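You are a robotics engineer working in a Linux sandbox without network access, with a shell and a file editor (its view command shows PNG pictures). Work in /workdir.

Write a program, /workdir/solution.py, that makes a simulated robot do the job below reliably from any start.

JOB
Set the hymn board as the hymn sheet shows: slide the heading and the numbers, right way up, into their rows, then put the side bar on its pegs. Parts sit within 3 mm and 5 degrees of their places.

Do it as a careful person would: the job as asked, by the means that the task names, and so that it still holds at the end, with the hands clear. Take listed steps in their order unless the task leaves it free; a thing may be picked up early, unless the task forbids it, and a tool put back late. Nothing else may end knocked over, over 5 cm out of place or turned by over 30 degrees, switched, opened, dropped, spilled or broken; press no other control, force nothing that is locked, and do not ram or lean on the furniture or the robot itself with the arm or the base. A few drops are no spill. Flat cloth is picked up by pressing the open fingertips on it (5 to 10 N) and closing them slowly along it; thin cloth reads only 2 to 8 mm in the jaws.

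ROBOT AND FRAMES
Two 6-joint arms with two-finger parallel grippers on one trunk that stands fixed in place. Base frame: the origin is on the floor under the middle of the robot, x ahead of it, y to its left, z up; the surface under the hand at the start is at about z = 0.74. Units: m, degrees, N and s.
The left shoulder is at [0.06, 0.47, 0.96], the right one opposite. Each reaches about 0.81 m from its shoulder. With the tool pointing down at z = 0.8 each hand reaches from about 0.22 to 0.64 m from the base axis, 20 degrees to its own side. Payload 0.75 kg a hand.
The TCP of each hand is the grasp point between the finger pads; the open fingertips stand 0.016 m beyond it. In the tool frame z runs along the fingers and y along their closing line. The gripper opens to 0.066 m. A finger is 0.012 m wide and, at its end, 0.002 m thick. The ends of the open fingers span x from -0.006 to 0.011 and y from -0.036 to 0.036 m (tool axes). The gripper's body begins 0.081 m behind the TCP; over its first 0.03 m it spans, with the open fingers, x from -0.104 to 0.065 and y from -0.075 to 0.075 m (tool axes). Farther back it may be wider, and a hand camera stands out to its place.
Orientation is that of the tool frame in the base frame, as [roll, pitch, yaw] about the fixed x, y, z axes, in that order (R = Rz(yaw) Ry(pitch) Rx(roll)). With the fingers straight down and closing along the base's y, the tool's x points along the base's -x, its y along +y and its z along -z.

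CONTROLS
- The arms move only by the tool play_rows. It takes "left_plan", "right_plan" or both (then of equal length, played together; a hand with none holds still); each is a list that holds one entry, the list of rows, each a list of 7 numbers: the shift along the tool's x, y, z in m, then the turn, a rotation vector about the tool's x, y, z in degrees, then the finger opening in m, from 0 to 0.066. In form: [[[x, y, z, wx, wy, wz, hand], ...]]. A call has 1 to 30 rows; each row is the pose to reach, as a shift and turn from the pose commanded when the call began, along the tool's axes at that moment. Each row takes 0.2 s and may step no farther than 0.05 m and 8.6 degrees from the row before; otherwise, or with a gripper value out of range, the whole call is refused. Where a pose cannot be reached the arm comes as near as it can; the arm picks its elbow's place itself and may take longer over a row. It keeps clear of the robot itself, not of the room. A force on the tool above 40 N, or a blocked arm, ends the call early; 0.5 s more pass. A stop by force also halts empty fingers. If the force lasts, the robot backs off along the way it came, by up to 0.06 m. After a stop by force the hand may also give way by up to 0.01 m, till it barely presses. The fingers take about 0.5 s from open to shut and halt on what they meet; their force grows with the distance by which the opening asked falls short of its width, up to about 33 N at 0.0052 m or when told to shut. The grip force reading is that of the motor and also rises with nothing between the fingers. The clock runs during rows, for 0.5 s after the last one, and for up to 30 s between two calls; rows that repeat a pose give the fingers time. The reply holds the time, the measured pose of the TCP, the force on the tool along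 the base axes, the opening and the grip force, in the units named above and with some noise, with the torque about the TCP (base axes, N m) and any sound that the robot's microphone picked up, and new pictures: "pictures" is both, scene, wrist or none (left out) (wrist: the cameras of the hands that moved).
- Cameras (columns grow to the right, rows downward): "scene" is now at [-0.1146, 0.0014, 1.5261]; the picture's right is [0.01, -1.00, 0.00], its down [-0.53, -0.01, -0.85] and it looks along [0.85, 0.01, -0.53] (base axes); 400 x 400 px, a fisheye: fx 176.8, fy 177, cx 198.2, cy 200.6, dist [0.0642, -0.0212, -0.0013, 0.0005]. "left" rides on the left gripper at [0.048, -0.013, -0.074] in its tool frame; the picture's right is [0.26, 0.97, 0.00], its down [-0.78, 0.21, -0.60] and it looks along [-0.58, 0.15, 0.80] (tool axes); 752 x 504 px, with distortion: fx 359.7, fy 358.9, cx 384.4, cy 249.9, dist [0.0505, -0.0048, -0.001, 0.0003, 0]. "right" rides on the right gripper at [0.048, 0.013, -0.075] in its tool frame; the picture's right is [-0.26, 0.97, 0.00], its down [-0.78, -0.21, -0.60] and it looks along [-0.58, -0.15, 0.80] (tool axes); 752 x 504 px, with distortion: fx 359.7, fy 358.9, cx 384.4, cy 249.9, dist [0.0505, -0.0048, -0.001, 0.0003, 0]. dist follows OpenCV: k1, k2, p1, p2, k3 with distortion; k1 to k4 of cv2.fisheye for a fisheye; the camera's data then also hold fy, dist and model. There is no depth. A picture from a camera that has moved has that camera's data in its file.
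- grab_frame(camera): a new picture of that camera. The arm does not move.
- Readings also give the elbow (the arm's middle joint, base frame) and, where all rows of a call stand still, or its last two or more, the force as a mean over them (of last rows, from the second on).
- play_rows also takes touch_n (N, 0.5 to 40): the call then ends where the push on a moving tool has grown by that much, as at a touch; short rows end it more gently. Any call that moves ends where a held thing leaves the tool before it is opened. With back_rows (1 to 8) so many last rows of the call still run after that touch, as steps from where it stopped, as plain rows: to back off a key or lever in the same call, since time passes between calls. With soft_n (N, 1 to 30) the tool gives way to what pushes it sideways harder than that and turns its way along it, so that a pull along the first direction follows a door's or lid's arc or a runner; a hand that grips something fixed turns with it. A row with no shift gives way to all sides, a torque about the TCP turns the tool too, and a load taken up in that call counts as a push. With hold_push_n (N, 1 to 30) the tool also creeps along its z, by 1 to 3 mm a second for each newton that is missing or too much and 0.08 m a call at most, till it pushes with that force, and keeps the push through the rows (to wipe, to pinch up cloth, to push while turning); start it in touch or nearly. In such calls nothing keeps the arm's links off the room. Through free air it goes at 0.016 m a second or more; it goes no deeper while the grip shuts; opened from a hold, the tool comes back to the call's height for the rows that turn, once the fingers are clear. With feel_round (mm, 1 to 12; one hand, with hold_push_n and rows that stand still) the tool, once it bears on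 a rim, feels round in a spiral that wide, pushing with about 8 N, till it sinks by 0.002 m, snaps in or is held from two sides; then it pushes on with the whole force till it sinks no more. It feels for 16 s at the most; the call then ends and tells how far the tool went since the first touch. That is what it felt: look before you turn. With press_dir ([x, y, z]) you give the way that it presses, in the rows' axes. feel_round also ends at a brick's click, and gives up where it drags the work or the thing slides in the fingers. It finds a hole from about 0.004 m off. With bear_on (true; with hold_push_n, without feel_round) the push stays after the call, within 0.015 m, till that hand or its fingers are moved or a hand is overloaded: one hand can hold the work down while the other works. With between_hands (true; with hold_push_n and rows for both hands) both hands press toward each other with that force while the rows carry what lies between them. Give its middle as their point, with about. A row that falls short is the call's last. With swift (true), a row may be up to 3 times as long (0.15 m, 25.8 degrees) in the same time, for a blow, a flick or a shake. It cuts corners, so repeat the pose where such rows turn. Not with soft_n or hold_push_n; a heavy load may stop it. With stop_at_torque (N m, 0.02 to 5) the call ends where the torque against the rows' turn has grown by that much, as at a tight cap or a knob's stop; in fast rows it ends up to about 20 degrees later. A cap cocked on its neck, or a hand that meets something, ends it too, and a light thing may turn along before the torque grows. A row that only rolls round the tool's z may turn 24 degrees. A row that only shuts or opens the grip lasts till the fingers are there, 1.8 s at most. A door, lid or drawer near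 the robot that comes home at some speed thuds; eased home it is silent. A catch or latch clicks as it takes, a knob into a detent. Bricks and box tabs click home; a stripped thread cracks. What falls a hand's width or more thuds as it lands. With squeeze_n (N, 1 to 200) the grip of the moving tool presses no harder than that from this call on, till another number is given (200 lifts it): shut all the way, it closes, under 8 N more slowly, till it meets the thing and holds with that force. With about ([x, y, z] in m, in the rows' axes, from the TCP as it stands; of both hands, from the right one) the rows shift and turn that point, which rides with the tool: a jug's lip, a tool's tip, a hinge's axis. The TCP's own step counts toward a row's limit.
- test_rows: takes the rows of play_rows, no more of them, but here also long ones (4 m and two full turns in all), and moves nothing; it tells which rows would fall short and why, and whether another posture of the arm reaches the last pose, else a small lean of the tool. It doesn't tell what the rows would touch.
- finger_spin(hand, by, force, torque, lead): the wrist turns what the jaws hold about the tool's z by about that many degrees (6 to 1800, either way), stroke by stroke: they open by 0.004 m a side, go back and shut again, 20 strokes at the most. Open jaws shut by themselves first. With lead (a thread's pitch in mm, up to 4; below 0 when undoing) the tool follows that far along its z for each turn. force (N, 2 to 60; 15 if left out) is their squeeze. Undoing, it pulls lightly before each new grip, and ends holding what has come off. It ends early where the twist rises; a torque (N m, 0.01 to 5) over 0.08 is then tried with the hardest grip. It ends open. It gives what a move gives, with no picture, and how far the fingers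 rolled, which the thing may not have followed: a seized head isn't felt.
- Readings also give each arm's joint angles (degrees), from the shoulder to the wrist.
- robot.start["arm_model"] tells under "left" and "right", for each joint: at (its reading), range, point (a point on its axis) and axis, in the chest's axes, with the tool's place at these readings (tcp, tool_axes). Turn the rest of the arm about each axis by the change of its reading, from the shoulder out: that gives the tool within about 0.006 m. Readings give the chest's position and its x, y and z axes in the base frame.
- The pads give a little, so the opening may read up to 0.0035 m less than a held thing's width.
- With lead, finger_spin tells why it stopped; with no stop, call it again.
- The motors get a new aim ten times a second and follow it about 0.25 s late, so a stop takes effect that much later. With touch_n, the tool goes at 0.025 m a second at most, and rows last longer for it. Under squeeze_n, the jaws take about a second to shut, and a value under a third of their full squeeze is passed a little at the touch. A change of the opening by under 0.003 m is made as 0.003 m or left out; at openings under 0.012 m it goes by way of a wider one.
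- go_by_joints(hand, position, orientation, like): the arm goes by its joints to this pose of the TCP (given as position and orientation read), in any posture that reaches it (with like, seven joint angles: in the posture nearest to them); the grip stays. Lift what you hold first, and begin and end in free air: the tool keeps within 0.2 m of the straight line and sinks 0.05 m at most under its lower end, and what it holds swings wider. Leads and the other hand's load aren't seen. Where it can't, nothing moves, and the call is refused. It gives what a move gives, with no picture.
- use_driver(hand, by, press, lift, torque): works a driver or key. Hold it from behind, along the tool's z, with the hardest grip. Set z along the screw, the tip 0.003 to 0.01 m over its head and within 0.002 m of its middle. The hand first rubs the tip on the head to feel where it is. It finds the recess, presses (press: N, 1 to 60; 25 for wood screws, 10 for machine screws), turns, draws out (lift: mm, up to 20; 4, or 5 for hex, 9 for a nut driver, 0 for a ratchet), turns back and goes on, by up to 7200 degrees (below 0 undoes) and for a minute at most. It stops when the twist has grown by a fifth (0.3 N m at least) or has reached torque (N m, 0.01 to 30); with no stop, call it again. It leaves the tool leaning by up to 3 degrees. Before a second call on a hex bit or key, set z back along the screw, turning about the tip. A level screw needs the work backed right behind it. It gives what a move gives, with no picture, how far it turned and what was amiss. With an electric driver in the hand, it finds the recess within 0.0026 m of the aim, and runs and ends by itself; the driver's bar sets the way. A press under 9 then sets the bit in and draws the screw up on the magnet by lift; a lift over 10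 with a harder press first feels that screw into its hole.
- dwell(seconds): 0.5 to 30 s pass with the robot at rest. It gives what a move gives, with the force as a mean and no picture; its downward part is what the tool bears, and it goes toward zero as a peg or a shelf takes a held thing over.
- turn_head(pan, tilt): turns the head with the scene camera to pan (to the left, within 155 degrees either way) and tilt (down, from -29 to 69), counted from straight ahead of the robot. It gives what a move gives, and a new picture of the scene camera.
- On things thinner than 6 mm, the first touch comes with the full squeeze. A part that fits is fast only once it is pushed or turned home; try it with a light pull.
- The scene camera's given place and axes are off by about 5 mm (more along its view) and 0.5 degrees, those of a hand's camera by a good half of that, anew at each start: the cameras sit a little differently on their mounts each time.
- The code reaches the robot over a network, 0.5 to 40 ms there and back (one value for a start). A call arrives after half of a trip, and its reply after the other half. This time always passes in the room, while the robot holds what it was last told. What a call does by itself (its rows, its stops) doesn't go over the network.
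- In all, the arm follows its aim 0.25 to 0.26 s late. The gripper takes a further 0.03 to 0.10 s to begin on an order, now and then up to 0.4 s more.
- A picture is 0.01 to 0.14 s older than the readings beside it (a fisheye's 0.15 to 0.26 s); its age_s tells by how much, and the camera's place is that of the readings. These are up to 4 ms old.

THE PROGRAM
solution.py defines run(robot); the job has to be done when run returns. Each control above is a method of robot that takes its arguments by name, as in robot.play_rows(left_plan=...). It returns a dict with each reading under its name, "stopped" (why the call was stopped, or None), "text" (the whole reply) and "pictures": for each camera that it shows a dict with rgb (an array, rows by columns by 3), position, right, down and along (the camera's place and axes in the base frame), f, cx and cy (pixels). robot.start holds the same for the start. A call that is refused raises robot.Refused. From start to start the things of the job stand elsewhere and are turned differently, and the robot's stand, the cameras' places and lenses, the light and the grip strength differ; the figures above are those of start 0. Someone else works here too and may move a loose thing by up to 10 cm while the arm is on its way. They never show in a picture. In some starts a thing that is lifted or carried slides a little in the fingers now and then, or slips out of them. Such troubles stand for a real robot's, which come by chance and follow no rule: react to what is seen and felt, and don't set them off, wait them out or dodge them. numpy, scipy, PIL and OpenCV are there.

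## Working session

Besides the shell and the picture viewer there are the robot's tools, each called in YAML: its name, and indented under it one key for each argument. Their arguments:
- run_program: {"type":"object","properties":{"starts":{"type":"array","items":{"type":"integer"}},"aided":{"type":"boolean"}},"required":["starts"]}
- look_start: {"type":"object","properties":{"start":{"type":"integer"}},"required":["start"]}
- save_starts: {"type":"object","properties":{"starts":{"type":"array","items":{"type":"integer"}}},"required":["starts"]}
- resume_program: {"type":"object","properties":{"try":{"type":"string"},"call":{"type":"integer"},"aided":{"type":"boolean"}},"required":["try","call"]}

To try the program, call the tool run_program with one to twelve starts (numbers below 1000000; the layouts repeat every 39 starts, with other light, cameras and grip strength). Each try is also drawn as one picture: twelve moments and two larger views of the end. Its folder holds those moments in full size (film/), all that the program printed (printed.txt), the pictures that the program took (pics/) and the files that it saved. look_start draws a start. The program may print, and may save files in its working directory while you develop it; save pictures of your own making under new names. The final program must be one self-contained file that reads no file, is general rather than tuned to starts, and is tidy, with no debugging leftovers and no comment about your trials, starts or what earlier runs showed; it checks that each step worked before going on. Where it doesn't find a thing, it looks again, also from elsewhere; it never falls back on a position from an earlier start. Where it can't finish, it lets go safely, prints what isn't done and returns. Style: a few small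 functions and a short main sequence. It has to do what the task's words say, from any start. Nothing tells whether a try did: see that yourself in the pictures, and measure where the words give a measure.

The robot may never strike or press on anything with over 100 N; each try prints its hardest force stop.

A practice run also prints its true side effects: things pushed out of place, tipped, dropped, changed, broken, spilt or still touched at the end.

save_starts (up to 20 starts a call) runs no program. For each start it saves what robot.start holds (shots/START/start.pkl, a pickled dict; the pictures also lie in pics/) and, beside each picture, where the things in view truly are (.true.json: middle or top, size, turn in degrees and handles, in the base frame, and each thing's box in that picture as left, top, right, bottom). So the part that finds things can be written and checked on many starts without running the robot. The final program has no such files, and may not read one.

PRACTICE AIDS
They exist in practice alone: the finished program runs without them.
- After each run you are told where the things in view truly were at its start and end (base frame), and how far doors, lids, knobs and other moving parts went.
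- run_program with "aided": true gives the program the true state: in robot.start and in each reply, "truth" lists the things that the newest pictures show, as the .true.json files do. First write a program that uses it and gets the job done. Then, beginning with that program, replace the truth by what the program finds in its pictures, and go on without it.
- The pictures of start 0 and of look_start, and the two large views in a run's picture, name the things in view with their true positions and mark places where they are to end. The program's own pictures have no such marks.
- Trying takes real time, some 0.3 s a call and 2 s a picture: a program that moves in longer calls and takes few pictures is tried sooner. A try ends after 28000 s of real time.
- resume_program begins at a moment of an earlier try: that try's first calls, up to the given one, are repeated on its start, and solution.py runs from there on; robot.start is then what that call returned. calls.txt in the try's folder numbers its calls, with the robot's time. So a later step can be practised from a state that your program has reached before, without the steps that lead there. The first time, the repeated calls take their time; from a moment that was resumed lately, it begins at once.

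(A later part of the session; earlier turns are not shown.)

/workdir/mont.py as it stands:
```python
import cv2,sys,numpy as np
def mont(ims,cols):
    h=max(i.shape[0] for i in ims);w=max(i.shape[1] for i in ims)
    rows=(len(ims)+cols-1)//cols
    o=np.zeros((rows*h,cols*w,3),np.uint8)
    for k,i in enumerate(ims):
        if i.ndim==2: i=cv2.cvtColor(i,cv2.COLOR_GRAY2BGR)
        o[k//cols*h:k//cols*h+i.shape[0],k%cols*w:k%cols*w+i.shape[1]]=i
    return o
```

```bash
cd /workdir && cat src/f_plan.py src/h_main.py; cat src/dev.py dev.py 2>/dev/null
```

```text
# ---------------------------------------------------------------- choosing hands and grips

# How awkward each lean of the hand is: leaning back, its camera sees the work ever more from the side.
LEANS = {20: 0.0, 12: 0.1, 26: 0.1, 31: 0.3, 4: 0.2, -4: 0.4, -12: 0.7, -20: 1.0, -28: 1.5, -36: 2.2, -42: 3.0}
UPRIGHT = {0: 0.0, 10: 0.1, -10: 0.3, 20: 0.5, -20: 1.0}
RELAY_COST = 2.5

# The tool in the part's frame, the part's width between the fingers, and whether it can be set with that grip.
Grip = namedtuple("Grip", "cost hold width sets")
# A part's poses on the board: for a last look, for the aim, and down into its place; how near it has to come to the
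# aim and to the last pose; and how much lower its left end hangs, till that meets the board and it swivels level.
Way = namedtuple("Way", "poses within arrived dip", defaults=[0])


def grips_for(shape):
    if shape is BAR:
        return [Grip(cost + max(lean, 0) / 40, turn("z", heading) @ grip_on(0, lean, -15, 0, 7), 49, True)
                for lean, cost in LEANS.items() for heading in (90, -90)]
    if shape is HEADING:
        return [Grip(cost, grip_on(heading, lean, x), 52, heading == 0) for lean, cost in LEANS.items()
                for heading, x in ((0, 15), (0, 30), (0, 46), (180, 15), (180, -20))]
    return [Grip(cost + 0.3 * (width == 52), grip_on(heading, lean), width, width == 38)
            for lean, cost in LEANS.items() for heading, width in ((0, 52), (90, 38), (180, 52), (270, 38))]


def way_in(shape, row):
    if shape is BAR:
        poses = [shift(x, 0, z) @ BAR_SEAT for x, z in ((-70, 45), (0.3, 15), (0.3, -3), (5, -4), (1, -4))]
        return Way(poses, (0.5, 0.5, 1.5), (5, 12, 6.7))
    if shape is HEADING:
        poses = [shift(x, row, FLOOR + z) for x, z in ((125, 32), (123, 18), (123, 10), (104, -1))]
        return Way(poses, (2.0, 0.6, 1.5), (8, 1.4, 6), 14)
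    return Way([shift(81, row, FLOOR + z) for z in (18, 4, -1.5)], (1.5, 0.5, 1.5), (7, 1.3, 6))


def dipped(hold, way):
    """The hold on the heading once it has swivelled level."""
    x = apply(hold, [3, 0, TIP_Z])[0]
    return shift(x) @ turn("y", -np.degrees(way.dip / (x + HEADING.size[0] / 2))) @ shift(-x) @ hold


def supported(scene, pose, margin=0):
    """Whether the table is known to lie under a pose: as it did under the board's near end at first."""
    return pose[0, 3] > scene.origin[0, 3] - 160 + margin


def relays(scene, board, shape):
    """Places on top of the board's lips where a part can be left for the other hand, or for another grip."""
    if shape is BAR:
        places = [shift(x, BAR_SEAT[1, 3] + y * PITCH, LIP_TOP) for x in (-15, 10, 35) for y in (-1.5, -0.5, 0.5, 1.5)]
    else:
        places = [shift(x, y, LIP_TOP) @ turn("z", angle) for y in np.minimum(RAILS[1:], RAILS[-1] - 1.5)
                  for x in ((-20, 10, 38) if shape is NUMBER else (5, 20)) for angle in (0, 180)]
    return [place for place in places
            if supported(scene, board @ place) and (board @ place)[0, 3] - shape.size[1] / 2 > TRUNK_FRONT]


def pick_costs(scene, grips, pose):
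    """For each hand and grip, how awkward it is to hold a part in this pose."""
    return np.array([[grip.cost + arm.strain(pose @ grip.hold) for grip in grips] for arm in scene.arms])


def entry_costs(scene, grips, board, way):
    """For each hand and grip, how awkward it is to bring the part down its way."""
    def cost(arm, grip):
        return grip.cost + arm.strain(*(board @ pose @ dipped(grip.hold, way) for pose in way.poses[1:]))

    return np.array([[1.5 * cost(arm, grip) if grip.sets else np.inf for grip in grips] for arm in scene.arms])


def next_leg(scene, board, part, way):
    """The cost of the best route to the part's place, and the hand, grip and way for its first leg."""
    grips = grips_for(part.shape)
    here = pick_costs(scene, grips, part.pose) + [4 * (grip.width == part.missed) for grip in grips]
    there = entry_costs(scene, grips, board, way)
    routes = [((here + there).min(), here + there, way)]
    for place in relays(scene, board, part.shape) if routes[0][0] > here.min() + RELAY_COST + there.min() else ():
        stop = pick_costs(scene, grips, board @ place)
        cost = (here + stop).min() + RELAY_COST + (stop + there).min()
        routes.append((cost, here + stop, Way([raised(place, z) for z in (20, 5, -1.5)], (2.5, 2.5, 2), (8, 4, 8))))
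    cost, first, way = min(routes, key=lambda route: route[0])
    arm, grip = np.unravel_index(first.argmin(), first.shape)
    return cost, scene.arms[arm], grips[grip], way


def best_stroke(scene, start, end, leans=LEANS):
    """The cost, hand and posture for moving two fingertips, set along x, from one pose to another."""
    hands = [(cost, grip_on(heading, lean)) for lean, cost in leans.items() for heading in (90, -90)]
    return min(((cost + arm.strain(start @ hand, end @ hand), arm, hand) for arm in scene.arms for cost, hand in hands),
               key=lambda stroke: stroke[0])


def pusher(x, row, opening):
    """Fingertips that push a row: the right one behind the card's edge, while the left one rides on its face."""
    return shift(x, row, FLOOR + 1.1) @ turn("y", np.degrees(1.9 / opening)) @ shift(-opening / 2)


def best_push(scene, board, row, edge, stop):
    """The cost, hand, posture, opening and end for pushing a card's right edge to `stop`, or part of that way."""
    opening, stop = (62, EDGE - 14) if edge > EDGE else (23, stop)
    start = board @ pusher(edge + 4, row, opening)
    pushes = [(*best_stroke(scene, start, board @ pusher(end, row, opening)), opening, end)
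              for end in (stop, stop + 25, stop + 45) if end < max(edge - 12, stop + 1)]
    return min(pushes, key=lambda push: push[0] + (push[4] - stop) / 30)


def best_hook(scene, goal):
    """The cost, hand, row, tool pose on the board and end for sliding the board to a goal, or part of that way."""
    travel, hooks = (goal - scene.board)[:2, 3], []
    for row, part in itertools.product(ROWS, (1, 0.6, 0.3)):
        hook = shift(-8, row + 9 * np.sign(travel @ scene.board[:2, 1]), (RAIL_TOP if row in scene.filled else FLOOR) - 5)
        start = scene.board @ hook
        end = shift(*4 * unit(travel) + (part - 1) * travel) @ levelled(goal, scene.board[2, 3]) @ hook
        if supported(scene, start) and supported(scene, end):
            cost, arm, hand = best_stroke(scene, start, shift(*25 * unit(travel)) @ end, UPRIGHT)
            hooks.append((cost + 2 * (row in scene.filled) + 5 * (1 - part), arm, row, hook @ hand, end @ hand))
    return min(hooks, key=lambda hook: hook[0], default=[np.inf] * 5)


def place_to_work(scene, card, row):
    """Where the board has to lie for a row to be in easy reach: where it is, or nearer than at first."""
    def cost(board):
        edges = way.poses[-1][0, 3] + card.shape.size[0] / 2, 70
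        return max(entry_costs(scene, grips_for(card.shape), board, way).min(),
                   *(best_push(scene, board, row, edge, 43)[0] for edge in edges))

    way, places, best = way_in(card.shape, row), [], (np.inf, scene.board)
    for pull in range(0, 151, 15):
        board = scene.origin @ shift(0, -np.sign(scene.origin[0, 1]) * pull)
        places.append((cost(shift(8) @ board) + 0.7 + (pull / 110) ** 2, board))
    for effort, board in sorted([(cost(scene.board), scene.board)] + places, key=lambda place: place[0]):
        if effort < best[0] and supported(scene, board @ shift(0, row), 8 * (board is not scene.board)):
            effort += max(0, next_leg(scene, board, card, way)[0] - 7)
            best = (effort, board) if effort < best[0] else best
    return best[1]


def too_far(scene, board, heading, limit):
    """Whether the heading's route costs more than `limit`, and would be easier if it were drawn nearer."""
    return (heading.pose[0, 3] > 540 and np.isfinite(best_stroke(scene, heading.pose @ shift(0, 35), heading.pose)[0])
            and next_leg(scene, board, heading, way_in(HEADING, ROWS[0]))[0] > limit)


def heading_must_wait(scene, heading, numbers):
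    """Whether loose numbers are in the heading's way, as it is drawn nearer or as it sticks out of its row."""
    board = place_to_work(scene, heading, ROWS[0])
    end = board @ shift(HEADING.size[0] + 20, ROWS[0])
    return (too_far(scene, board, heading, 6.5)
            or any(np.all(np.abs(inv(end) @ card.pose)[:2, 3] < (70, 72)) for card in numbers))


# ---------------------------------------------------------------- the job

def set_hymn_board(scene):
    meet_board(scene)
    heading, numbers = collect_cards(scene)
    digits = read_sheet(scene, numbers)
    for arm in scene.arms:
        arm.fence = arm.side * heading.pose[1, 3] + 112 if arm.side * (heading.pose - scene.board)[1, 3] > 0 else np.inf
    heading_waits = heading_must_wait(scene, heading, numbers)
    if not heading_waits:
        set_card(scene, heading, ROWS[0])
    for digit, row in zip(digits, np.repeat(ROWS[1:], 3)):
        card = min(filter(digit.alike, numbers), key=lambda card: next_leg(scene, scene.board, card, way_in(NUMBER, row))[0])
        numbers.remove(card)
        set_card(scene, card, row)
    if heading_waits:
        set_card(scene, heading, ROWS[0])
    set_bar(scene)


def run(robot):
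    scene = Scene(robot)
    try:
        for arm in scene.arms:
            arm.sync()
        set_hymn_board(scene)
    except Trouble as trouble:
        full = sum(end - start > HEADING.size[0] - 1 for start, end in scene.filled.values())
        print(f"Not done: {len(ROWS) - full} of the {len(ROWS)} rows, and the side bar. Reason: {trouble}.")
    try:
        free_hands(scene)
        for arm in scene.arms:
            arm.travel(arm.park)
    except Trouble as trouble:
        print("The hands are not parked:", trouble)


import pickle, os
np.set_printoptions(suppress=True, linewidth=220, precision=2)
LOG = []
SPY = []
NOTES = open('notes.txt', 'w')
_print = print


def print(*items, file=None):
    _print(*items, file=NOTES, flush=True)
    if file is None:
        _print(SPY[0].n if SPY else '', *items)


def flat(p):
    return np.r_[p[:3, 3], Rotation.from_matrix(p[:3, :3]).as_euler('xyz', degrees=True)]


def note(*items):
    def show(x):
        if isinstance(x, np.ndarray):
            return str((flat(x) if x.shape == (4, 4) else x).round(2 if x.shape != (4, 4) else 1)).replace('  ', ' ').replace('  ', ' ')
        return f'{x:.2f}' if isinstance(x, float) else str(x)
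    print(f'{SPY[0].n if SPY else ""}/{sum(l["kind"] == "look" for l in LOG) - 1}', *map(show, items), file=NOTES)


class Spy:
    def __init__(self, robot):
        self.r, self.start, self.Refused, self.n = robot, robot.start, robot.Refused, 0
        SPY[:] = [self]
        if 'left' not in robot.start.get('pictures', {}) or 'right' not in robot.start['pictures']:
            self.start = dict(robot.dwell(seconds=0.5))
            self.start['pictures'] = {h: robot.grab_frame(camera=h)['pictures'][h] for h in ('left', 'right')}

    def __getattr__(self, name):
        def call(**k):
            r = getattr(self.r, name)(**k)
            self.n += 1
            LOG.append(dict(kind='call', n=self.n, name=name, args=k, r={a: b for a, b in r.items() if a != 'pictures'}))
            if k.get('camera') == 'scene':
                LOG.append(dict(kind='look', tag='scene', h='scene', n=self.n, pic=r['pictures']['scene']))
            return r
        return call


_look = Arm.look
def look(self, tag=''):
    import sys
    s = _look(self)
    LOG.append(dict(kind='look', tag=tag or sys._getframe(1).f_code.co_name, h=self.name, q=self.q, pose=s.pose, tool=self.pose, opening=self.opening, n=self.robot.n, pic=s.lens))
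    return s
Arm.look = look


def dump():
    for l in LOG:
        if l['kind'] == 'look' and 'rgb' in l['pic']:
            l['pic'] = dict(l['pic']); l['pic']['jpg'] = cv2.imencode('.jpg', l['pic'].pop('rgb'), [cv2.IMWRITE_JPEG_QUALITY, 95, cv2.IMWRITE_JPEG_SAMPLING_FACTOR, cv2.IMWRITE_JPEG_SAMPLING_FACTOR_444])[1]
    pickle.dump(LOG, open('log.pkl', 'wb'))


def trace(*items):
    LOG.append(dict(kind='trace', items=items))


def remember(scene, part):
    LOG[-1].update(board=scene.board, filled=dict(scene.filled), part=part and dict(width=part.shape.size[0], pose=part.pose, face=part.face, marks=part.printing.marks.astype(np.float32)))


_run = run
def run(robot):
    try:
        _run(Spy(robot))
    finally:
        dump()
```

```bash
cd /workdir && cat src/g_steps.py
```

```text
# ---------------------------------------------------------------- steps

def on_board(scene, part):
    return inv(scene.board) @ part.pose


def over_board(scene, part):
    return np.all(np.abs(on_board(scene, part)[:2, 3]) < (EDGE + 15, 180))


def right_edge(scene, card):
    return on_board(scene, card)[0, 3] + card.shape.size[0] / 2


def observe(scene, arm, part=None, need_board=True):
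    """Measures the part, and the board if the hand is over it, in one picture."""
    shot, loose = arm.look(), part and arm.asked > 0
    remember(scene, part)
    if np.all(np.abs(apply(inv(scene.board), arm.pose[:3, 3])[:2]) < (190, 210)):
        fit = fit_round(shot, scene.model, scene.board, CLOSE, 10, 0.65, [(part.shape, part.pose)] if part else [])
        note("  board", fit.share, fit.count, fit.pose, untwist(inv(scene.board) @ fit.pose))
        if fit.share > 0.45 and fit.count > (25 if need_board else 60):
            if loose:
                part.pose = fit.pose @ on_board(scene, part)
            scene.board = fit.pose
        elif need_board:
            raise Trouble("the board is not where it was")
    if part:
        fit, outline = part.fit(shot, part.pose, NEAR, 10, [(scene.model, raised(scene.board, -2))])
        note("  part", outline.share, fit.share, fit.count, inv(scene.board) @ fit.pose, untwist(inv(part.pose) @ fit.pose), untwist(inv(fit.pose) @ outline.pose))
        if part.face is not None: note("  face", read_face(shot, fit.pose) @ part.face)
        if fit.share < 0.55 or (loose and not part.shows_at(shot, fit.pose)):
            raise Trouble("a part is not where it was")
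        part.pose = fit.pose
        if loose and part.shape is not BAR and outline.share > part.learnt and not over_board(scene, part):
            part.pose, part.learnt = outline.pose, outline.share
            part.learn(shot)


def check_hold(scene, arm, part, hold, need_board=False):
    """Measures how the part sits in the fingers now."""
    part.pose = arm.pose @ inv(hold)
    observe(scene, arm, part, need_board)
    return inv(part.pose) @ arm.pose


def make_room(arm, bar, grip):
    """Lowers the open fingers to the bar; if something beside it pushes one of them onto it, draws it away."""
    arm.slide(raised(bar.pose @ grip.hold, 1))
    aside, _, above = (inv(bar.pose) @ arm.pose @ inv(grip.hold))[:3, 3]
    note("  room", aside, above)
    if above > 5 and abs(aside) > 3:
        arm.slide(bar.pose @ shift(32 * np.sign(aside)) @ grip.hold)
        raise Trouble("the side bar had to be drawn clear")


def take(scene, arm, part, grip):
    """Looks at the part from close by and closes the fingers on it; gives the tool's pose in the part's frame."""
    arm.asked = 66
    scene.go(arm, raised(part.pose @ grip.hold, 32))
    observe(scene, arm, part, need_board=False)
    arm.grip(grip.width + 14)
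    if part.shape is BAR and not over_board(scene, part):
        make_room(arm, part, grip)
    arm.move(raised(part.pose @ grip.hold, 1), speed=30)
    ok = arm.settle(raised(part.pose @ grip.hold, -0.3), (1.8, 1.8, 0.7), part.pose, tries=12)
    if not ok:
        arm.slide(raised(part.pose @ grip.hold, -0.3), speed=15)
    note("  at", ok, inv(part.pose) @ arm.pose @ inv(grip.hold))
    arm.grip(0, squeeze_n={NUMBER: 8, HEADING: 20, BAR: 30}[part.shape])
    note("  shut", arm.opening, inv(part.pose) @ arm.pose @ inv(grip.hold))
    missed = abs(arm.opening - grip.width) > 4
    part.missed = grip.width if missed and part.shape is NUMBER else None
    if missed:
        raise Trouble("the fingers missed the part")
    return inv(part.pose) @ arm.pose


def let_go(arm):
    """Opens the fingers a little, lifts them clear and opens them fully."""
    if arm.asked == 0:
        arm.grip(min(arm.opening + 7, 66))
    arm.slide(raised(arm.pose, 32), speed=50)
    arm.grip(66)


def put(scene, arm, part, hold, way):
    """Brings the held part down its way; if it has not gone in, lifts it and aims anew, a little to one side."""
    points = [[0, y, 0] for y in (-PEG_SPAN, PEG_SPAN)] if part.shape is BAR else [[19 - part.shape.size[0] / 2, 0, 0]]
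    look, aim, *strokes = way.poses
    aside = np.eye(4)

    def hand(pose):
        return scene.board @ aside @ pose @ dipped(hold, way)

    def off(pose, now):
        return np.abs(apply(inv(scene.board) @ now, points) - apply(pose, points)).max(0)

    scene.go(arm, hand(look))
    for attempt in range(7):
        aside = shift(*apply(turn("z", 137.5 * attempt), [0, 0.85 * attempt ** 0.5, 0]))
        hold = check_hold(scene, arm, part, hold, need_board=True)
        if np.isinf(arm.strain(*map(hand, way.poses[1:]))):
            raise Trouble("the part has turned between the fingers")
        arm.slide(hand(raised(aim, 14)), hand(raised(aim, 1)), speed=25)
        ok = arm.settle(hand(aim), way.within, scene.board, apply(inv(dipped(hold, way)), points))
        note("  aim", ok, inv(scene.board @ aside @ aim) @ arm.pose @ inv(dipped(hold, way)))
        if np.all(off(aside @ aim, arm.pose @ inv(dipped(hold, way))) < 1.5 * np.array(way.within)):
            for pose in strokes:
                arm.slide(hand(pose), speed=12)
                note("  down", inv(scene.board @ pose) @ arm.pose @ inv(dipped(hold, way)), arm.force)
            hold = check_hold(scene, arm, part, dipped(hold, way))
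            note("  miss", off(strokes[-1], part.pose))
            if np.all(off(strokes[-1], part.pose) < way.arrived):
                let_go(arm)
                return observe(scene, arm, part, need_board=False)
            arm.slide(*(scene.board @ aside @ pose @ hold for pose in way.poses[-2:0:-1]), speed=25)
        arm.slide(scene.board @ raised(aim, 14) @ hold, hand(look), speed=40)
    raise Trouble("the part does not go in")


def carry(scene, part, way):
    """Takes the part one leg farther; if that fails while the hand still holds it, puts it back."""
    cost, arm, grip, leg = next_leg(scene, scene.board, part, way)
    note("carry", part.shape.size[0], cost, arm.name, tool_angles(grip.hold), grip.hold[:2, 3], leg.poses[-1])
    if np.isinf(cost):
        raise Trouble("no hand can bring the part to its place")
    hold, source = take(scene, arm, part, grip), arm.pose
    try:
        arm.move(raised(source, 35), speed=60)
        put(scene, arm, part, check_hold(scene, arm, part, hold), leg)
    except Trouble:
        if arm.asked == 0:
            arm.grip(0)
            part.pose = arm.pose @ inv(hold)
        if arm.asked == 0 and arm.opening > 30:
            arm.travel(raised(source, 25))
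            arm.slide(source, speed=15)
            part.pose = source @ inv(hold)
        raise


def push(scene, card, row, stop):
    """Pushes a card that lies between the rails to the left, at most until its right edge is at `stop`."""
    cost, arm, hand, opening, end = best_push(scene, scene.board, row, right_edge(scene, card), stop)
    note("push", cost, arm.name, tool_angles(hand), opening, end)
    if np.isinf(cost):
        raise Trouble("no hand can push this row")

    def fingers(x, z):
        return raised(scene.board @ pusher(x, row, opening) @ hand, z)

    scene.go(arm, fingers(right_edge(scene, card) + 4, 25))
    observe(scene, arm, card)
    start = right_edge(scene, card) + 4
    arm.grip(opening)
    arm.move(fingers(start, 6), speed=30)
    arm.settle(fingers(start, 6), (1.5, 2.5, 2.5), scene.board)
    arm.slide(fingers(start, -3.5), speed=15)
    note("  press", inv(fingers(start, 0) @ inv(hand)) @ arm.pose @ inv(hand), arm.force, arm.opening)
    arm.slide(fingers(end, -3.5), speed=30)
    note("  pushed", inv(fingers(end, 0) @ inv(hand)) @ arm.pose @ inv(hand), arm.force)
    edge = apply(inv(scene.board) @ arm.pose @ inv(hand), [opening / 2, 0, 0])[0]
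    card.pose = scene.board @ shift(edge - card.shape.size[0] / 2, row, FLOOR)
    let_go(arm)
    observe(scene, arm, card)


def shift_board(scene, goal):
    """Slides the board along the table, with two fingertips set behind a rail."""
    for _ in range(6):
        if abs((goal - scene.board)[:3, 3] @ scene.board[:3, 1]) < 12:
            return
        cost, arm, row, hook, end = best_hook(scene, goal)
        if np.isinf(cost):
            break
        note("shift", (goal - scene.board)[:3, 3], cost, arm.name, hook, end)
        scene.go(arm, raised(scene.board @ hook, 45))
        observe(scene, arm)
        arm.grip(56)
        arm.move(raised(scene.board @ hook, 14), speed=40)
        arm.slide(scene.board @ hook, speed=15)
        start = arm.pose
        arm.shove(end)
        scene.board = shift(*arm.pose[:2, 3] - start[:2, 3]) @ scene.board
        let_go(arm)
        scene.board = find_again(scene, scene.model, scene.board)
        if row in scene.filled:
            check_row(scene, row)
    if abs((goal - scene.board)[:3, 3] @ scene.board[:3, 1]) > 30:
        raise Trouble("the board does not slide")


def draw_near(scene, heading):
    """Draws the heading toward the robot, with both open fingertips set behind it."""
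    def fingers(y, z):
        return levelled(heading.pose) @ shift(0, y, z) @ hand

    cost, arm, hand = best_stroke(scene, heading.pose @ shift(0, 35), heading.pose)
    note("draw", cost, arm.name, tool_angles(hand), heading.pose)
    scene.go(arm, fingers(20, 30))
    observe(scene, arm, heading, need_board=False)
    arm.slide(fingers(36, 10), fingers(36, -3), fingers(-20, -3), speed=20)
    note("  drawn", inv(heading.pose) @ arm.pose @ inv(hand), arm.force)
    let_go(arm)
    heading.pose = find_card(scene, heading)


def free_hands(scene):
    for arm in scene.arms:
        if arm.asked < 66 or arm.pose[2, 3] < TABLE + 60:
            let_go(arm)


def look_closely(scene, part):
    """Measures a part that lies on the board from near by."""
    arm = over_board(scene, part) and scene.hover(part.pose[:3, 3], 160)
    if arm:
        observe(scene, arm, part, need_board=False)
    return True


def find_anew(scene, part):
    """Frees the hands and finds the board and the part again."""
    free_hands(scene)
    if part.shape is BAR:
        part.pose = find_bar(scene, part.pose)
    scene.board = find_again(scene, scene.model, scene.board, cover=[(part.shape, part.pose)])
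    if part.shape is not BAR:
        part.pose = find_card(scene, part)
    look_closely(scene, part)


def keep_trying(scene, part, step):
    """Repeats a step until it reports success."""
    lost = part.pose is None
    for _ in range(26):
        try:
            if lost:
                find_anew(scene, part)
            lost = False
            if step():
                return
        except Trouble as trouble:
            print("trying again:", trouble)
            note("trouble")
            lost = True
    raise Trouble(f"{'the side bar' if part.shape is BAR else 'a card'} could not be set")


def set_card(scene, card, row):
    """Lays a card between the rails of a row and pushes it in, behind those that are there."""
    total = card.shape.size[0] + np.ptp(scene.filled.get(row, [0]))

    def step():
        x, y, z, _, pitch, yaw = untwist(shift(0, -row, -FLOOR) @ on_board(scene, card))
        edge = right_edge(scene, card)
        play = 4 if edge - card.shape.size[0] < LIP_END - 10 else 1.6
        if abs(y) > play or abs(yaw) > 4 or pitch > 4 * play or not -4.5 < z < 2.2 or not HOME < x < EDGE + 6:
            if not over_board(scene, card):
                shift_board(scene, place_to_work(scene, card, row))
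                if card.shape is HEADING and too_far(scene, scene.board, card, 9):
                    return draw_near(scene, card)
            carry(scene, card, way_in(card.shape, row))
        elif edge > max(52, HOME + total + 2.4):
            push(scene, card, row, max(43, HOME + total - 8))
        else:
            scene.filled[row], scene.last[row] = (edge - total, edge), card
            scene.model = board_shape(scene.filled.items())
            note("SET", row, edge)
            return True

    keep_trying(scene, card, step)


def check_row(scene, row):
    """Pushes the last card of a row back in, if fingers that rested on it have drawn it out."""
    card, (start, end) = scene.last[row], scene.filled[row]
    card.pose = scene.board @ shift(end - card.shape.size[0] / 2, row, FLOOR)
    scene.filled[row] = start, end - card.shape.size[0]
    keep_trying(scene, card, lambda: look_closely(scene, card))
    set_card(scene, card, row)


def set_bar(scene):
    """Brings the board back to its first place and puts the side bar on its pegs."""
    bar = Part(BAR, None)

    def step():
        holes = [[0, y, 0] for y in (-PEG_SPAN, PEG_SPAN)]
        miss = apply(on_board(scene, bar), holes) - apply(BAR_SEAT, holes)
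        if np.abs(miss[:, :2]).max() < 3 and -6 < miss[:, 2].mean() < 2 and abs(untwist(on_board(scene, bar))[4]) < 3:
            note("SET bar", on_board(scene, bar))
            return True
        if not over_board(scene, bar):
            shift_board(scene, scene.origin)
        carry(scene, bar, way_in(BAR, None))
        find_anew(scene, bar)

    keep_trying(scene, bar, step)
```

```bash
cd /workdir && W=220 ./lg.sh 35_94 . 470 520; ls runs | tail -30; cat lg.sh
```

```text
474/142 aim True [-0.1 0.2 -0.7 -0 -0.2 -0.1]
475/142 down [6 3.4 13.5 0.8 -0.8 -0] [-7.7 5.9 9.2]
476/142 down [2.3 3.3 14.2 0.5 -0.6 0.4] [-15 15.5 12.6]
477/142 down [5.9 3.3 13.1 1 -1.1 0.4] [-3.7 0.5 12.3]
478/143 board 0.58 25 [557.2 110.1 740.9 -0.3 -0 -91] [0.63 -0.12 0.61 -0.07 -0.08 1.3]
478/143 part 0.93 0.94 130 [90.7 -17 24.1 0.3 -1.4 0.2] [0.35 1 2.99 -0.64 -0.22 -0.22] [0 -0.05 0 0.03 -0.08 0.01]
478/143 miss [6.54 4.25 16.67]
481/144 board 0.70 102 [557.5 110.4 740.4 -0.3 0.1 -92.3] [0.28 0.2 0.15 -0.01 0.03 -0.01]
481/144 part 0.90 0.91 125 [14.1 -22.2 55.6 -0.2 -0.1 0.1] [0.23 0.1 -0.04 0 -0.03 -0.05] [0.02 -0.03 -0.02 0 -0.07 0]
485/144 aim True [0.2 -0.1 -0.3 -0.4 -0 -0]
486/144 down [-0.8 1 4.2 -0.1 -0.2 0.2] [2.1 -2 4.7]
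487/144 down [-3.3 3.6 4.6 -0.2 0.2 0.5] [-14.2 16.5 8.6]
488/144 down [0.6 3.6 5.3 0.4 -0.5 0.5] [10.7 -11.7 -2.8]
489/145 board 0.07 3 [558.8 110.4 740.1 -0.2 0.1 -92.2] [0 1.31 -0.31 0.06 0.04 0.16]
489/145 part 0.94 0.95 132 [84.9 -18.2 13.2 0.4 -0.3 0.7] [-0.2 -0.66 -0.09 -0.02 0.19 0.13] [-0.04 0.09 0.06 0 0.19 0]
489/145 miss [1.48 2.97 5.85]
493/146 board 0.70 76 [559.3 108.8 741.1 -0 -0 -91.9] [1.53 1.85 0.68 0.24 -0.1 0.43]
493/146 part 0.98 0.99 226 [81.5 -21 11.8 0.2 -0 0] [-3.42 -2.77 -1.45 -0.14 0.24 -0.65] [0.01 0 -0.04 -0.02 -0.04 -0]
495/147 find [535.6 28 752 0 0 -91.9] 0.96 323 [535.3 28.2 752.8 0.2 -0.2 -91.9]
497/148 find [559.3 108.8 740 0 0 -91.9] 0.66 285 [619.1 108.1 744 -0.2 -0.5 -92]
499/149 board 0.38 46 [619.3 108.1 744.2 -0.3 -0.4 -91.9] [0 0.17 0.18 -0.14 0.06 0.05]
499/149 part 0.99 0.99 228 [83.4 -81.3 7.6 0.2 -0.8 0.1] [0.61 -0.26 -0.21 -0.21 -1.04 0] [-0.28 0.3 0.41 0.04 1.29 0.01]
499/149 carry 49.00 7.13 left [90 -31 -0] [-0 -23.43] [84.5 -21.2 8 0 0 0]
501/150 board 0.37 34 [619.1 108.1 744.2 -0.3 -0.4 -91.9] [0 -0.06 0.2 -0.08 0.08 0.04]
501/150 part 0.98 1.00 196 [83.2 -81.3 7.5 0.2 0.1 0.1] [-0.18 0.04 -0.04 -0 0.9 0.03] [0.28 0.11 -0.35 -0 -1.3 0]
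507/150 at True [0.6 -0.4 -0.9 -0.3 -0.3 0.1]
508/150 shut 48.60 [0 0.5 1.1 -0.4 -0.2 0.3]
510/151 board 0.74 25 [618.6 108.1 744.1 -0.2 -0.5 -92.1] [0 -0.56 0.11 -0.03 0 -0.12]
510/151 part 0.94 0.94 118 [83.1 -83 41.9 -0.9 0.3 0.3] [0.53 0.42 0.69 -0.39 -0.1 0.19] [-0.06 0.19 0.08 -0.01 0.3 -0]
512/152 board 0.65 104 [618.5 109.1 740.2 -0.1 -0.4 -92.1] [-1.03 -0.66 -3.83 0.12 0.07 -0.11]
512/152 part 0.88 0.90 113 [10.8 -21.7 57.3 -0.6 0.1 0.2] [0.09 0.1 0.15 0.06 -0.08 -0.04] [0.08 -0.23 -0.09 0.02 -0.43 0]
030_start7
031_start1
031_start3
031_start6
031_start7
032_start0
032_start17
032_start2
032_start5
032_start7
032_start9
033_start2
033_start44
033_start47
033_start48
033_start53
033_start69
034_start79
034_start81
034_start82
034_start84
034_start85
034_start88
034_start89
034_start90
034_start91
034_start93
034_start94
034_start96
035_start94
#!/bin/bash
# lg.sh RUN_START [regex] [from] [to]
f=$(ls -d runs/0*${1%_*}_start${1#*_})/notes.txt; [ -f $f ] || f=${f%notes.txt}printed.txt
grep -v -E "calib|solve| card |face " $f | grep -E "${2:-.}" | awk -v a=${3:-0} -v b=${4:-99999} '{n=$1+0; if(n>0)c=n; if(c>=a&&c<=b)print}' | sed -e 's/  */ /g; s/\[ /[/g; s/ \]/]/g; s/\. / /g; s/\.\]/]/g' | cut -c1-${W:-125}
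```

```bash
cd /workdir && cat dev_bar.py; cat vl.py; cat rl.py; W=200 ./lg.sh 35_94 "find|SET|carry|trying|miss" 0 9999 | head -120
```

```text
def set_hymn_board(scene):
    global BOARD
    scene.filled = {row: (-58, 56) for row in ROWS}
    BOARD = scene.model = board_shape(scene.filled.items())
    meet_board(scene)
    set_bar(scene)
import cv2,numpy as np,sys
from mont import mont
from rl import *
L,P=load(sys.argv[1])
if len(sys.argv)==2: print([(i,l['tag'],l['n']) for i,l in enumerate(P)]); sys.exit()
idx=[int(a) for a in sys.argv[2].split(',')]; sc=float(sys.argv[3]) if len(sys.argv)>3 else .6; cols=int(sys.argv[4]) if len(sys.argv)>4 else 3
ims=[]
for i in idx:
    im=cv2.resize((255*(pic(P[i])['rgb'][:,:,::-1]/255.)**.8).astype(np.uint8),(int(752*sc),int(504*sc)),interpolation=cv2.INTER_AREA)
    cv2.putText(im,f"{i} {P[i]['tag']} {P[i]['h'][0]}",(5,18),0,.6,(0,255,0),2); ims.append(im)
cv2.imwrite('v/a.png',mont(ims,cols))
import pickle,glob,cv2,numpy as np
def rundir(r):
    r=str(r).split('_'); return glob.glob(f'/workdir/runs/{int(r[0]):03d}_start'+(r[1] if len(r)>1 else '*'))[0]
def load(r):
    L=pickle.load(open(rundir(r)+'/log.pkl','rb'))
    return L,[l for l in L if l['kind']=='look']
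def pic(l):
    if 'rgb' not in l['pic']: l['pic']['rgb']=cv2.imdecode(l['pic']['jpg'],cv2.IMREAD_COLOR)
    return l['pic']
def shot(l):
    from lib import Shot,finger_cover,camera_pose
    if l['h']=='scene': return Shot(pic(l),camera_pose(l['pic']))
    return Shot(pic(l),l['pose'],[(finger_cover(l['opening']),l['tool'])])
def state(l):
    import lib
    p=l['part']; part=None
    if p:
        shape={38:lib.NUMBER,114:lib.HEADING,49:lib.BAR}[round(p['width'])]
        part=lib.Part.__new__(lib.Part); part.shape=part.printing=shape; part.pose=p['pose']; part.face=p['face']; part.learnt=2
        if shape is not lib.BAR: part.printing=lib.Shape([(lib.BLACK,shape.corners[0])],np.inf,p['marks'])
    return part,l['board'],lib.board_shape(l['filled'].items())
122/43 find [723.7 -401.5 740 0 0 57]
125/44 find [723.7 -401.5 740 0 0 57]
131/46 find [723.7 -401.5 740 0 0 57]
134/47 find [723.7 -401.5 740 0 0 57]
140/49 find [551.2 -221 740 0 0 75] 0.42 149 [523.8 -223.5 738.1 -0.7 0.1 75.2]
142/50 find [551.2 -221 740 0 0 75] 0.49 197 [527.9 -202.3 742.9 -1.1 -0.9 75.1]
trying again: the side bar was not found
148/52 find [730.3 -402.2 740 0 0 57]
151/53 find [730.3 -402.2 740 0 0 57]
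157/55 find [723.7 -401.5 740 0 0 57]
160/56 find [723.7 -401.5 740 0 0 57]
166/58 find [732 -399.7 740 0 0 57]
169/59 find [732 -399.7 740 0 0 57]
172/60 find [548.3 -220.2 740 0 0 75] 0.43 150 [521.9 -223.1 737.6 -0.8 0.1 75.2]
174/61 find [548.3 -220.2 740 0 0 75] 0.42 170 [512 -197.9 740.7 -0.4 -0.4 75.2]
176/62 find [623.7 -240.4 740 0 0 75] 0.43 176 [541.3 -207.1 745.8 1.9 0.4 75.8]
178/63 find [623.7 -240.4 740 0 0 75] 0.42 168 [489.6 -191.8 741.5 -0.3 -1.5 75.2]
trying again: the side bar was not found
184/65 find [726.2 -403.1 740 0 0 57]
187/66 find [726.2 -403.1 740 0 0 57]
193/68 find [723.7 -401.5 740 0 0 57]
196/69 find [723.7 -401.5 740 0 0 57]
202/71 find [548.3 -220.2 740 0 0 75] 0.43 150 [521.7 -222.9 737.7 -0.8 0.2 75.2]
204/72 find [548.3 -220.2 740 0 0 75] 0.47 189 [524.9 -200.5 739.2 -2.4 -1.6 74.8]
206/73 find [732 -399.7 740 0 0 57]
209/74 find [732 -399.7 740 0 0 57]
trying again: the side bar was not found
215/76 find [730.3 -402.2 740 0 0 57]
218/77 find [730.3 -402.2 740 0 0 57]
224/79 find [723.7 -401.5 740 0 0 57]
227/80 find [723.7 -401.5 740 0 0 57]
233/82 find [551.2 -221 740 0 0 75] 0.43 152 [521.2 -222.6 737.9 -0.7 0.2 75.2]
235/83 find [551.2 -221 740 0 0 75] 0.46 188 [534.1 -204.5 745.8 2.5 -0.3 75.9]
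trying again: the side bar was not found
241/85 find [727.8 -400.6 740 0 0 57]
244/86 find [727.8 -400.6 740 0 0 57]
250/88 find [723.7 -401.5 740 0 0 57]
253/89 find [723.7 -401.5 740 0 0 57]
259/91 find [620.8 -239.6 740 0 0 75] 0.45 180 [537.5 -205.4 743.2 1.2 -0.2 75.6]
261/92 find [620.8 -239.6 740 0 0 75] 0.48 196 [531.6 -202.7 739.4 1 0.6 75.5]
trying again: the side bar was not found
267/94 find [726.2 -403.1 740 0 0 57]
270/95 find [726.2 -403.1 740 0 0 57]
276/97 find [723.7 -401.5 740 0 0 57]
279/98 find [723.7 -401.5 740 0 0 57]
285/100 find [551.2 -221 740 0 0 75] 0.43 151 [524 -223.6 738 -0.7 0.1 75.2]
287/101 find [551.2 -221 740 0 0 75] 0.48 195 [526.7 -202.8 744 -2.8 -0.5 74.7]
trying again: the side bar was not found
293/103 find [723.7 -401.5 740 0 0 57]
296/104 find [723.7 -401.5 740 0 0 57]
302/106 find [723.7 -401.5 740 0 0 57]
305/107 find [723.7 -401.5 740 0 0 57]
311/109 find [548.3 -220.2 740 0 0 75] 0.43 150 [521.3 -223 737.9 -0.7 0.1 75.1]
313/110 find [548.3 -220.2 740 0 0 75] 0.48 195 [526.4 -202.1 743.9 -2.4 -0.6 74.8]
trying again: the side bar was not found
319/112 find [730.3 -402.2 740 0 0 57]
322/113 find [730.3 -402.2 740 0 0 57]
328/115 find [723.7 -401.5 740 0 0 57]
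331/116 find [723.7 -401.5 740 0 0 57]
334/117 find [546.2 -216.5 740 0 0 75] 0.43 146 [547.6 -206.4 737.5 -2.2 -0.3 74.9]
336/118 find [546.2 -216.5 740 0 0 75] 0.48 195 [527.7 -202 742.7 -1.1 -0.9 75]
342/120 find [545.4 -219.4 740 0 0 75] 0.41 157 [508 -196.1 737.4 -0.9 0.4 75.1]
344/121 find [545.4 -219.4 740 0 0 75] 0.49 198 [528.1 -202.2 742 -0.7 -1.5 75.2]
trying again: the side bar was not found
350/123 find [727.8 -400.6 740 0 0 57]
353/124 find [727.8 -400.6 740 0 0 57]
359/126 find [723.7 -401.5 740 0 0 57]
362/127 find [723.7 -401.5 740 0 0 57]
367/128 find [560.6 563.6 740 0 0 87] 0.96 325 [563.6 560.2 740.1 -0.2 1.2 86.5]
371/129 find [556.4 110.7 740 0 0 -92.1] 0.75 626 [556.8 111.4 740.4 0 -0.2 -92.1]
371/129 carry 49.00 2.29 left [90 -20 -0] [-0 -21.67] [84.5 -21.2 8 0 0 0]
trying again: the side bar had to be drawn clear
382/131 find [562.9 559.8 740 0 0 -93.4] 0.94 321 [562.6 551.9 740 0.2 -2.6 -92.3]
386/132 find [556.8 111.4 740 0 0 -92.1] 0.75 620 [557 111.4 740.6 0 -0.2 -92.1]
386/132 carry 49.00 2.29 left [90 -20 -0] [-0 -21.67] [84.5 -21.2 8 0 0 0]
trying again: the side bar had to be drawn clear
397/134 find [562.1 551.8 740.4 0 0 -92.3] 0.80 272 [560.3 526.1 736.2 0.4 -12.2 -88.5]
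401/135 find [557 111.4 740 0 0 -92.1] 0.75 628 [556.8 111.2 740.2 0 -0.3 -92.1]
401/135 carry 49.00 2.12 left [90 -20 -0] [-0 -21.67] [84.5 -21.2 8 0 0 0]
444/139 miss [6.73 0.32 11.1]
466/141 miss [3.29 0.95 14.37]
478/143 miss [6.54 4.25 16.67]
489/145 miss [1.48 2.97 5.85]
495/147 find [535.6 28 752 0 0 -91.9] 0.96 323 [535.3 28.2 752.8 0.2 -0.2 -91.9]
497/148 find [559.3 108.8 740 0 0 -91.9] 0.66 285 [619.1 108.1 744 -0.2 -0.5 -92]
499/149 carry 49.00 7.13 left [90 -31 -0] [-0 -23.43] [84.5 -21.2 8 0 0 0]
587/156 miss [3.91 4.9 16.14]
615/158 miss [5.25 2.53 16.07]
640/160 miss [5.85 5.71 15.95]
661/162 miss [3.51 4.23 16.25]
trying again: the part does not go in
671/163 find [535 27.8 752 0 0 -91.9] 0.85 295 [532.9 25 747.6 0.1 -1.5 -91.9]
673/164 find [620.6 108.1 740 0 0 -92.2] 0.55 394 [559.9 109.6 740 0 -0.2 -91.8]
675/165 carry 49.00 2.92 left [90 -26 -0] [-0 -22.64] [84.5 -21.2 8 0 0 0]
718/170 miss [1.42 1.43 5.49]
724/172 find [536.5 25.6 752 0 0 -91.7] 0.96 326 [536.6 25.4 752.1 -0.2 0.5 88.2]
726/173 find [558.7 107.9 740 0 0 -91.8] 0.54 293 [559.2 107.2 742.4 0.9 -0.3 -91.7]
728/174 SET bar [83 -20.1 9.8 -0.8 -1 -0.1]
```

```bash
cd /workdir && python3 vl.py 35_94 147,148,149,152 1 2
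```

```text
(no output)
```

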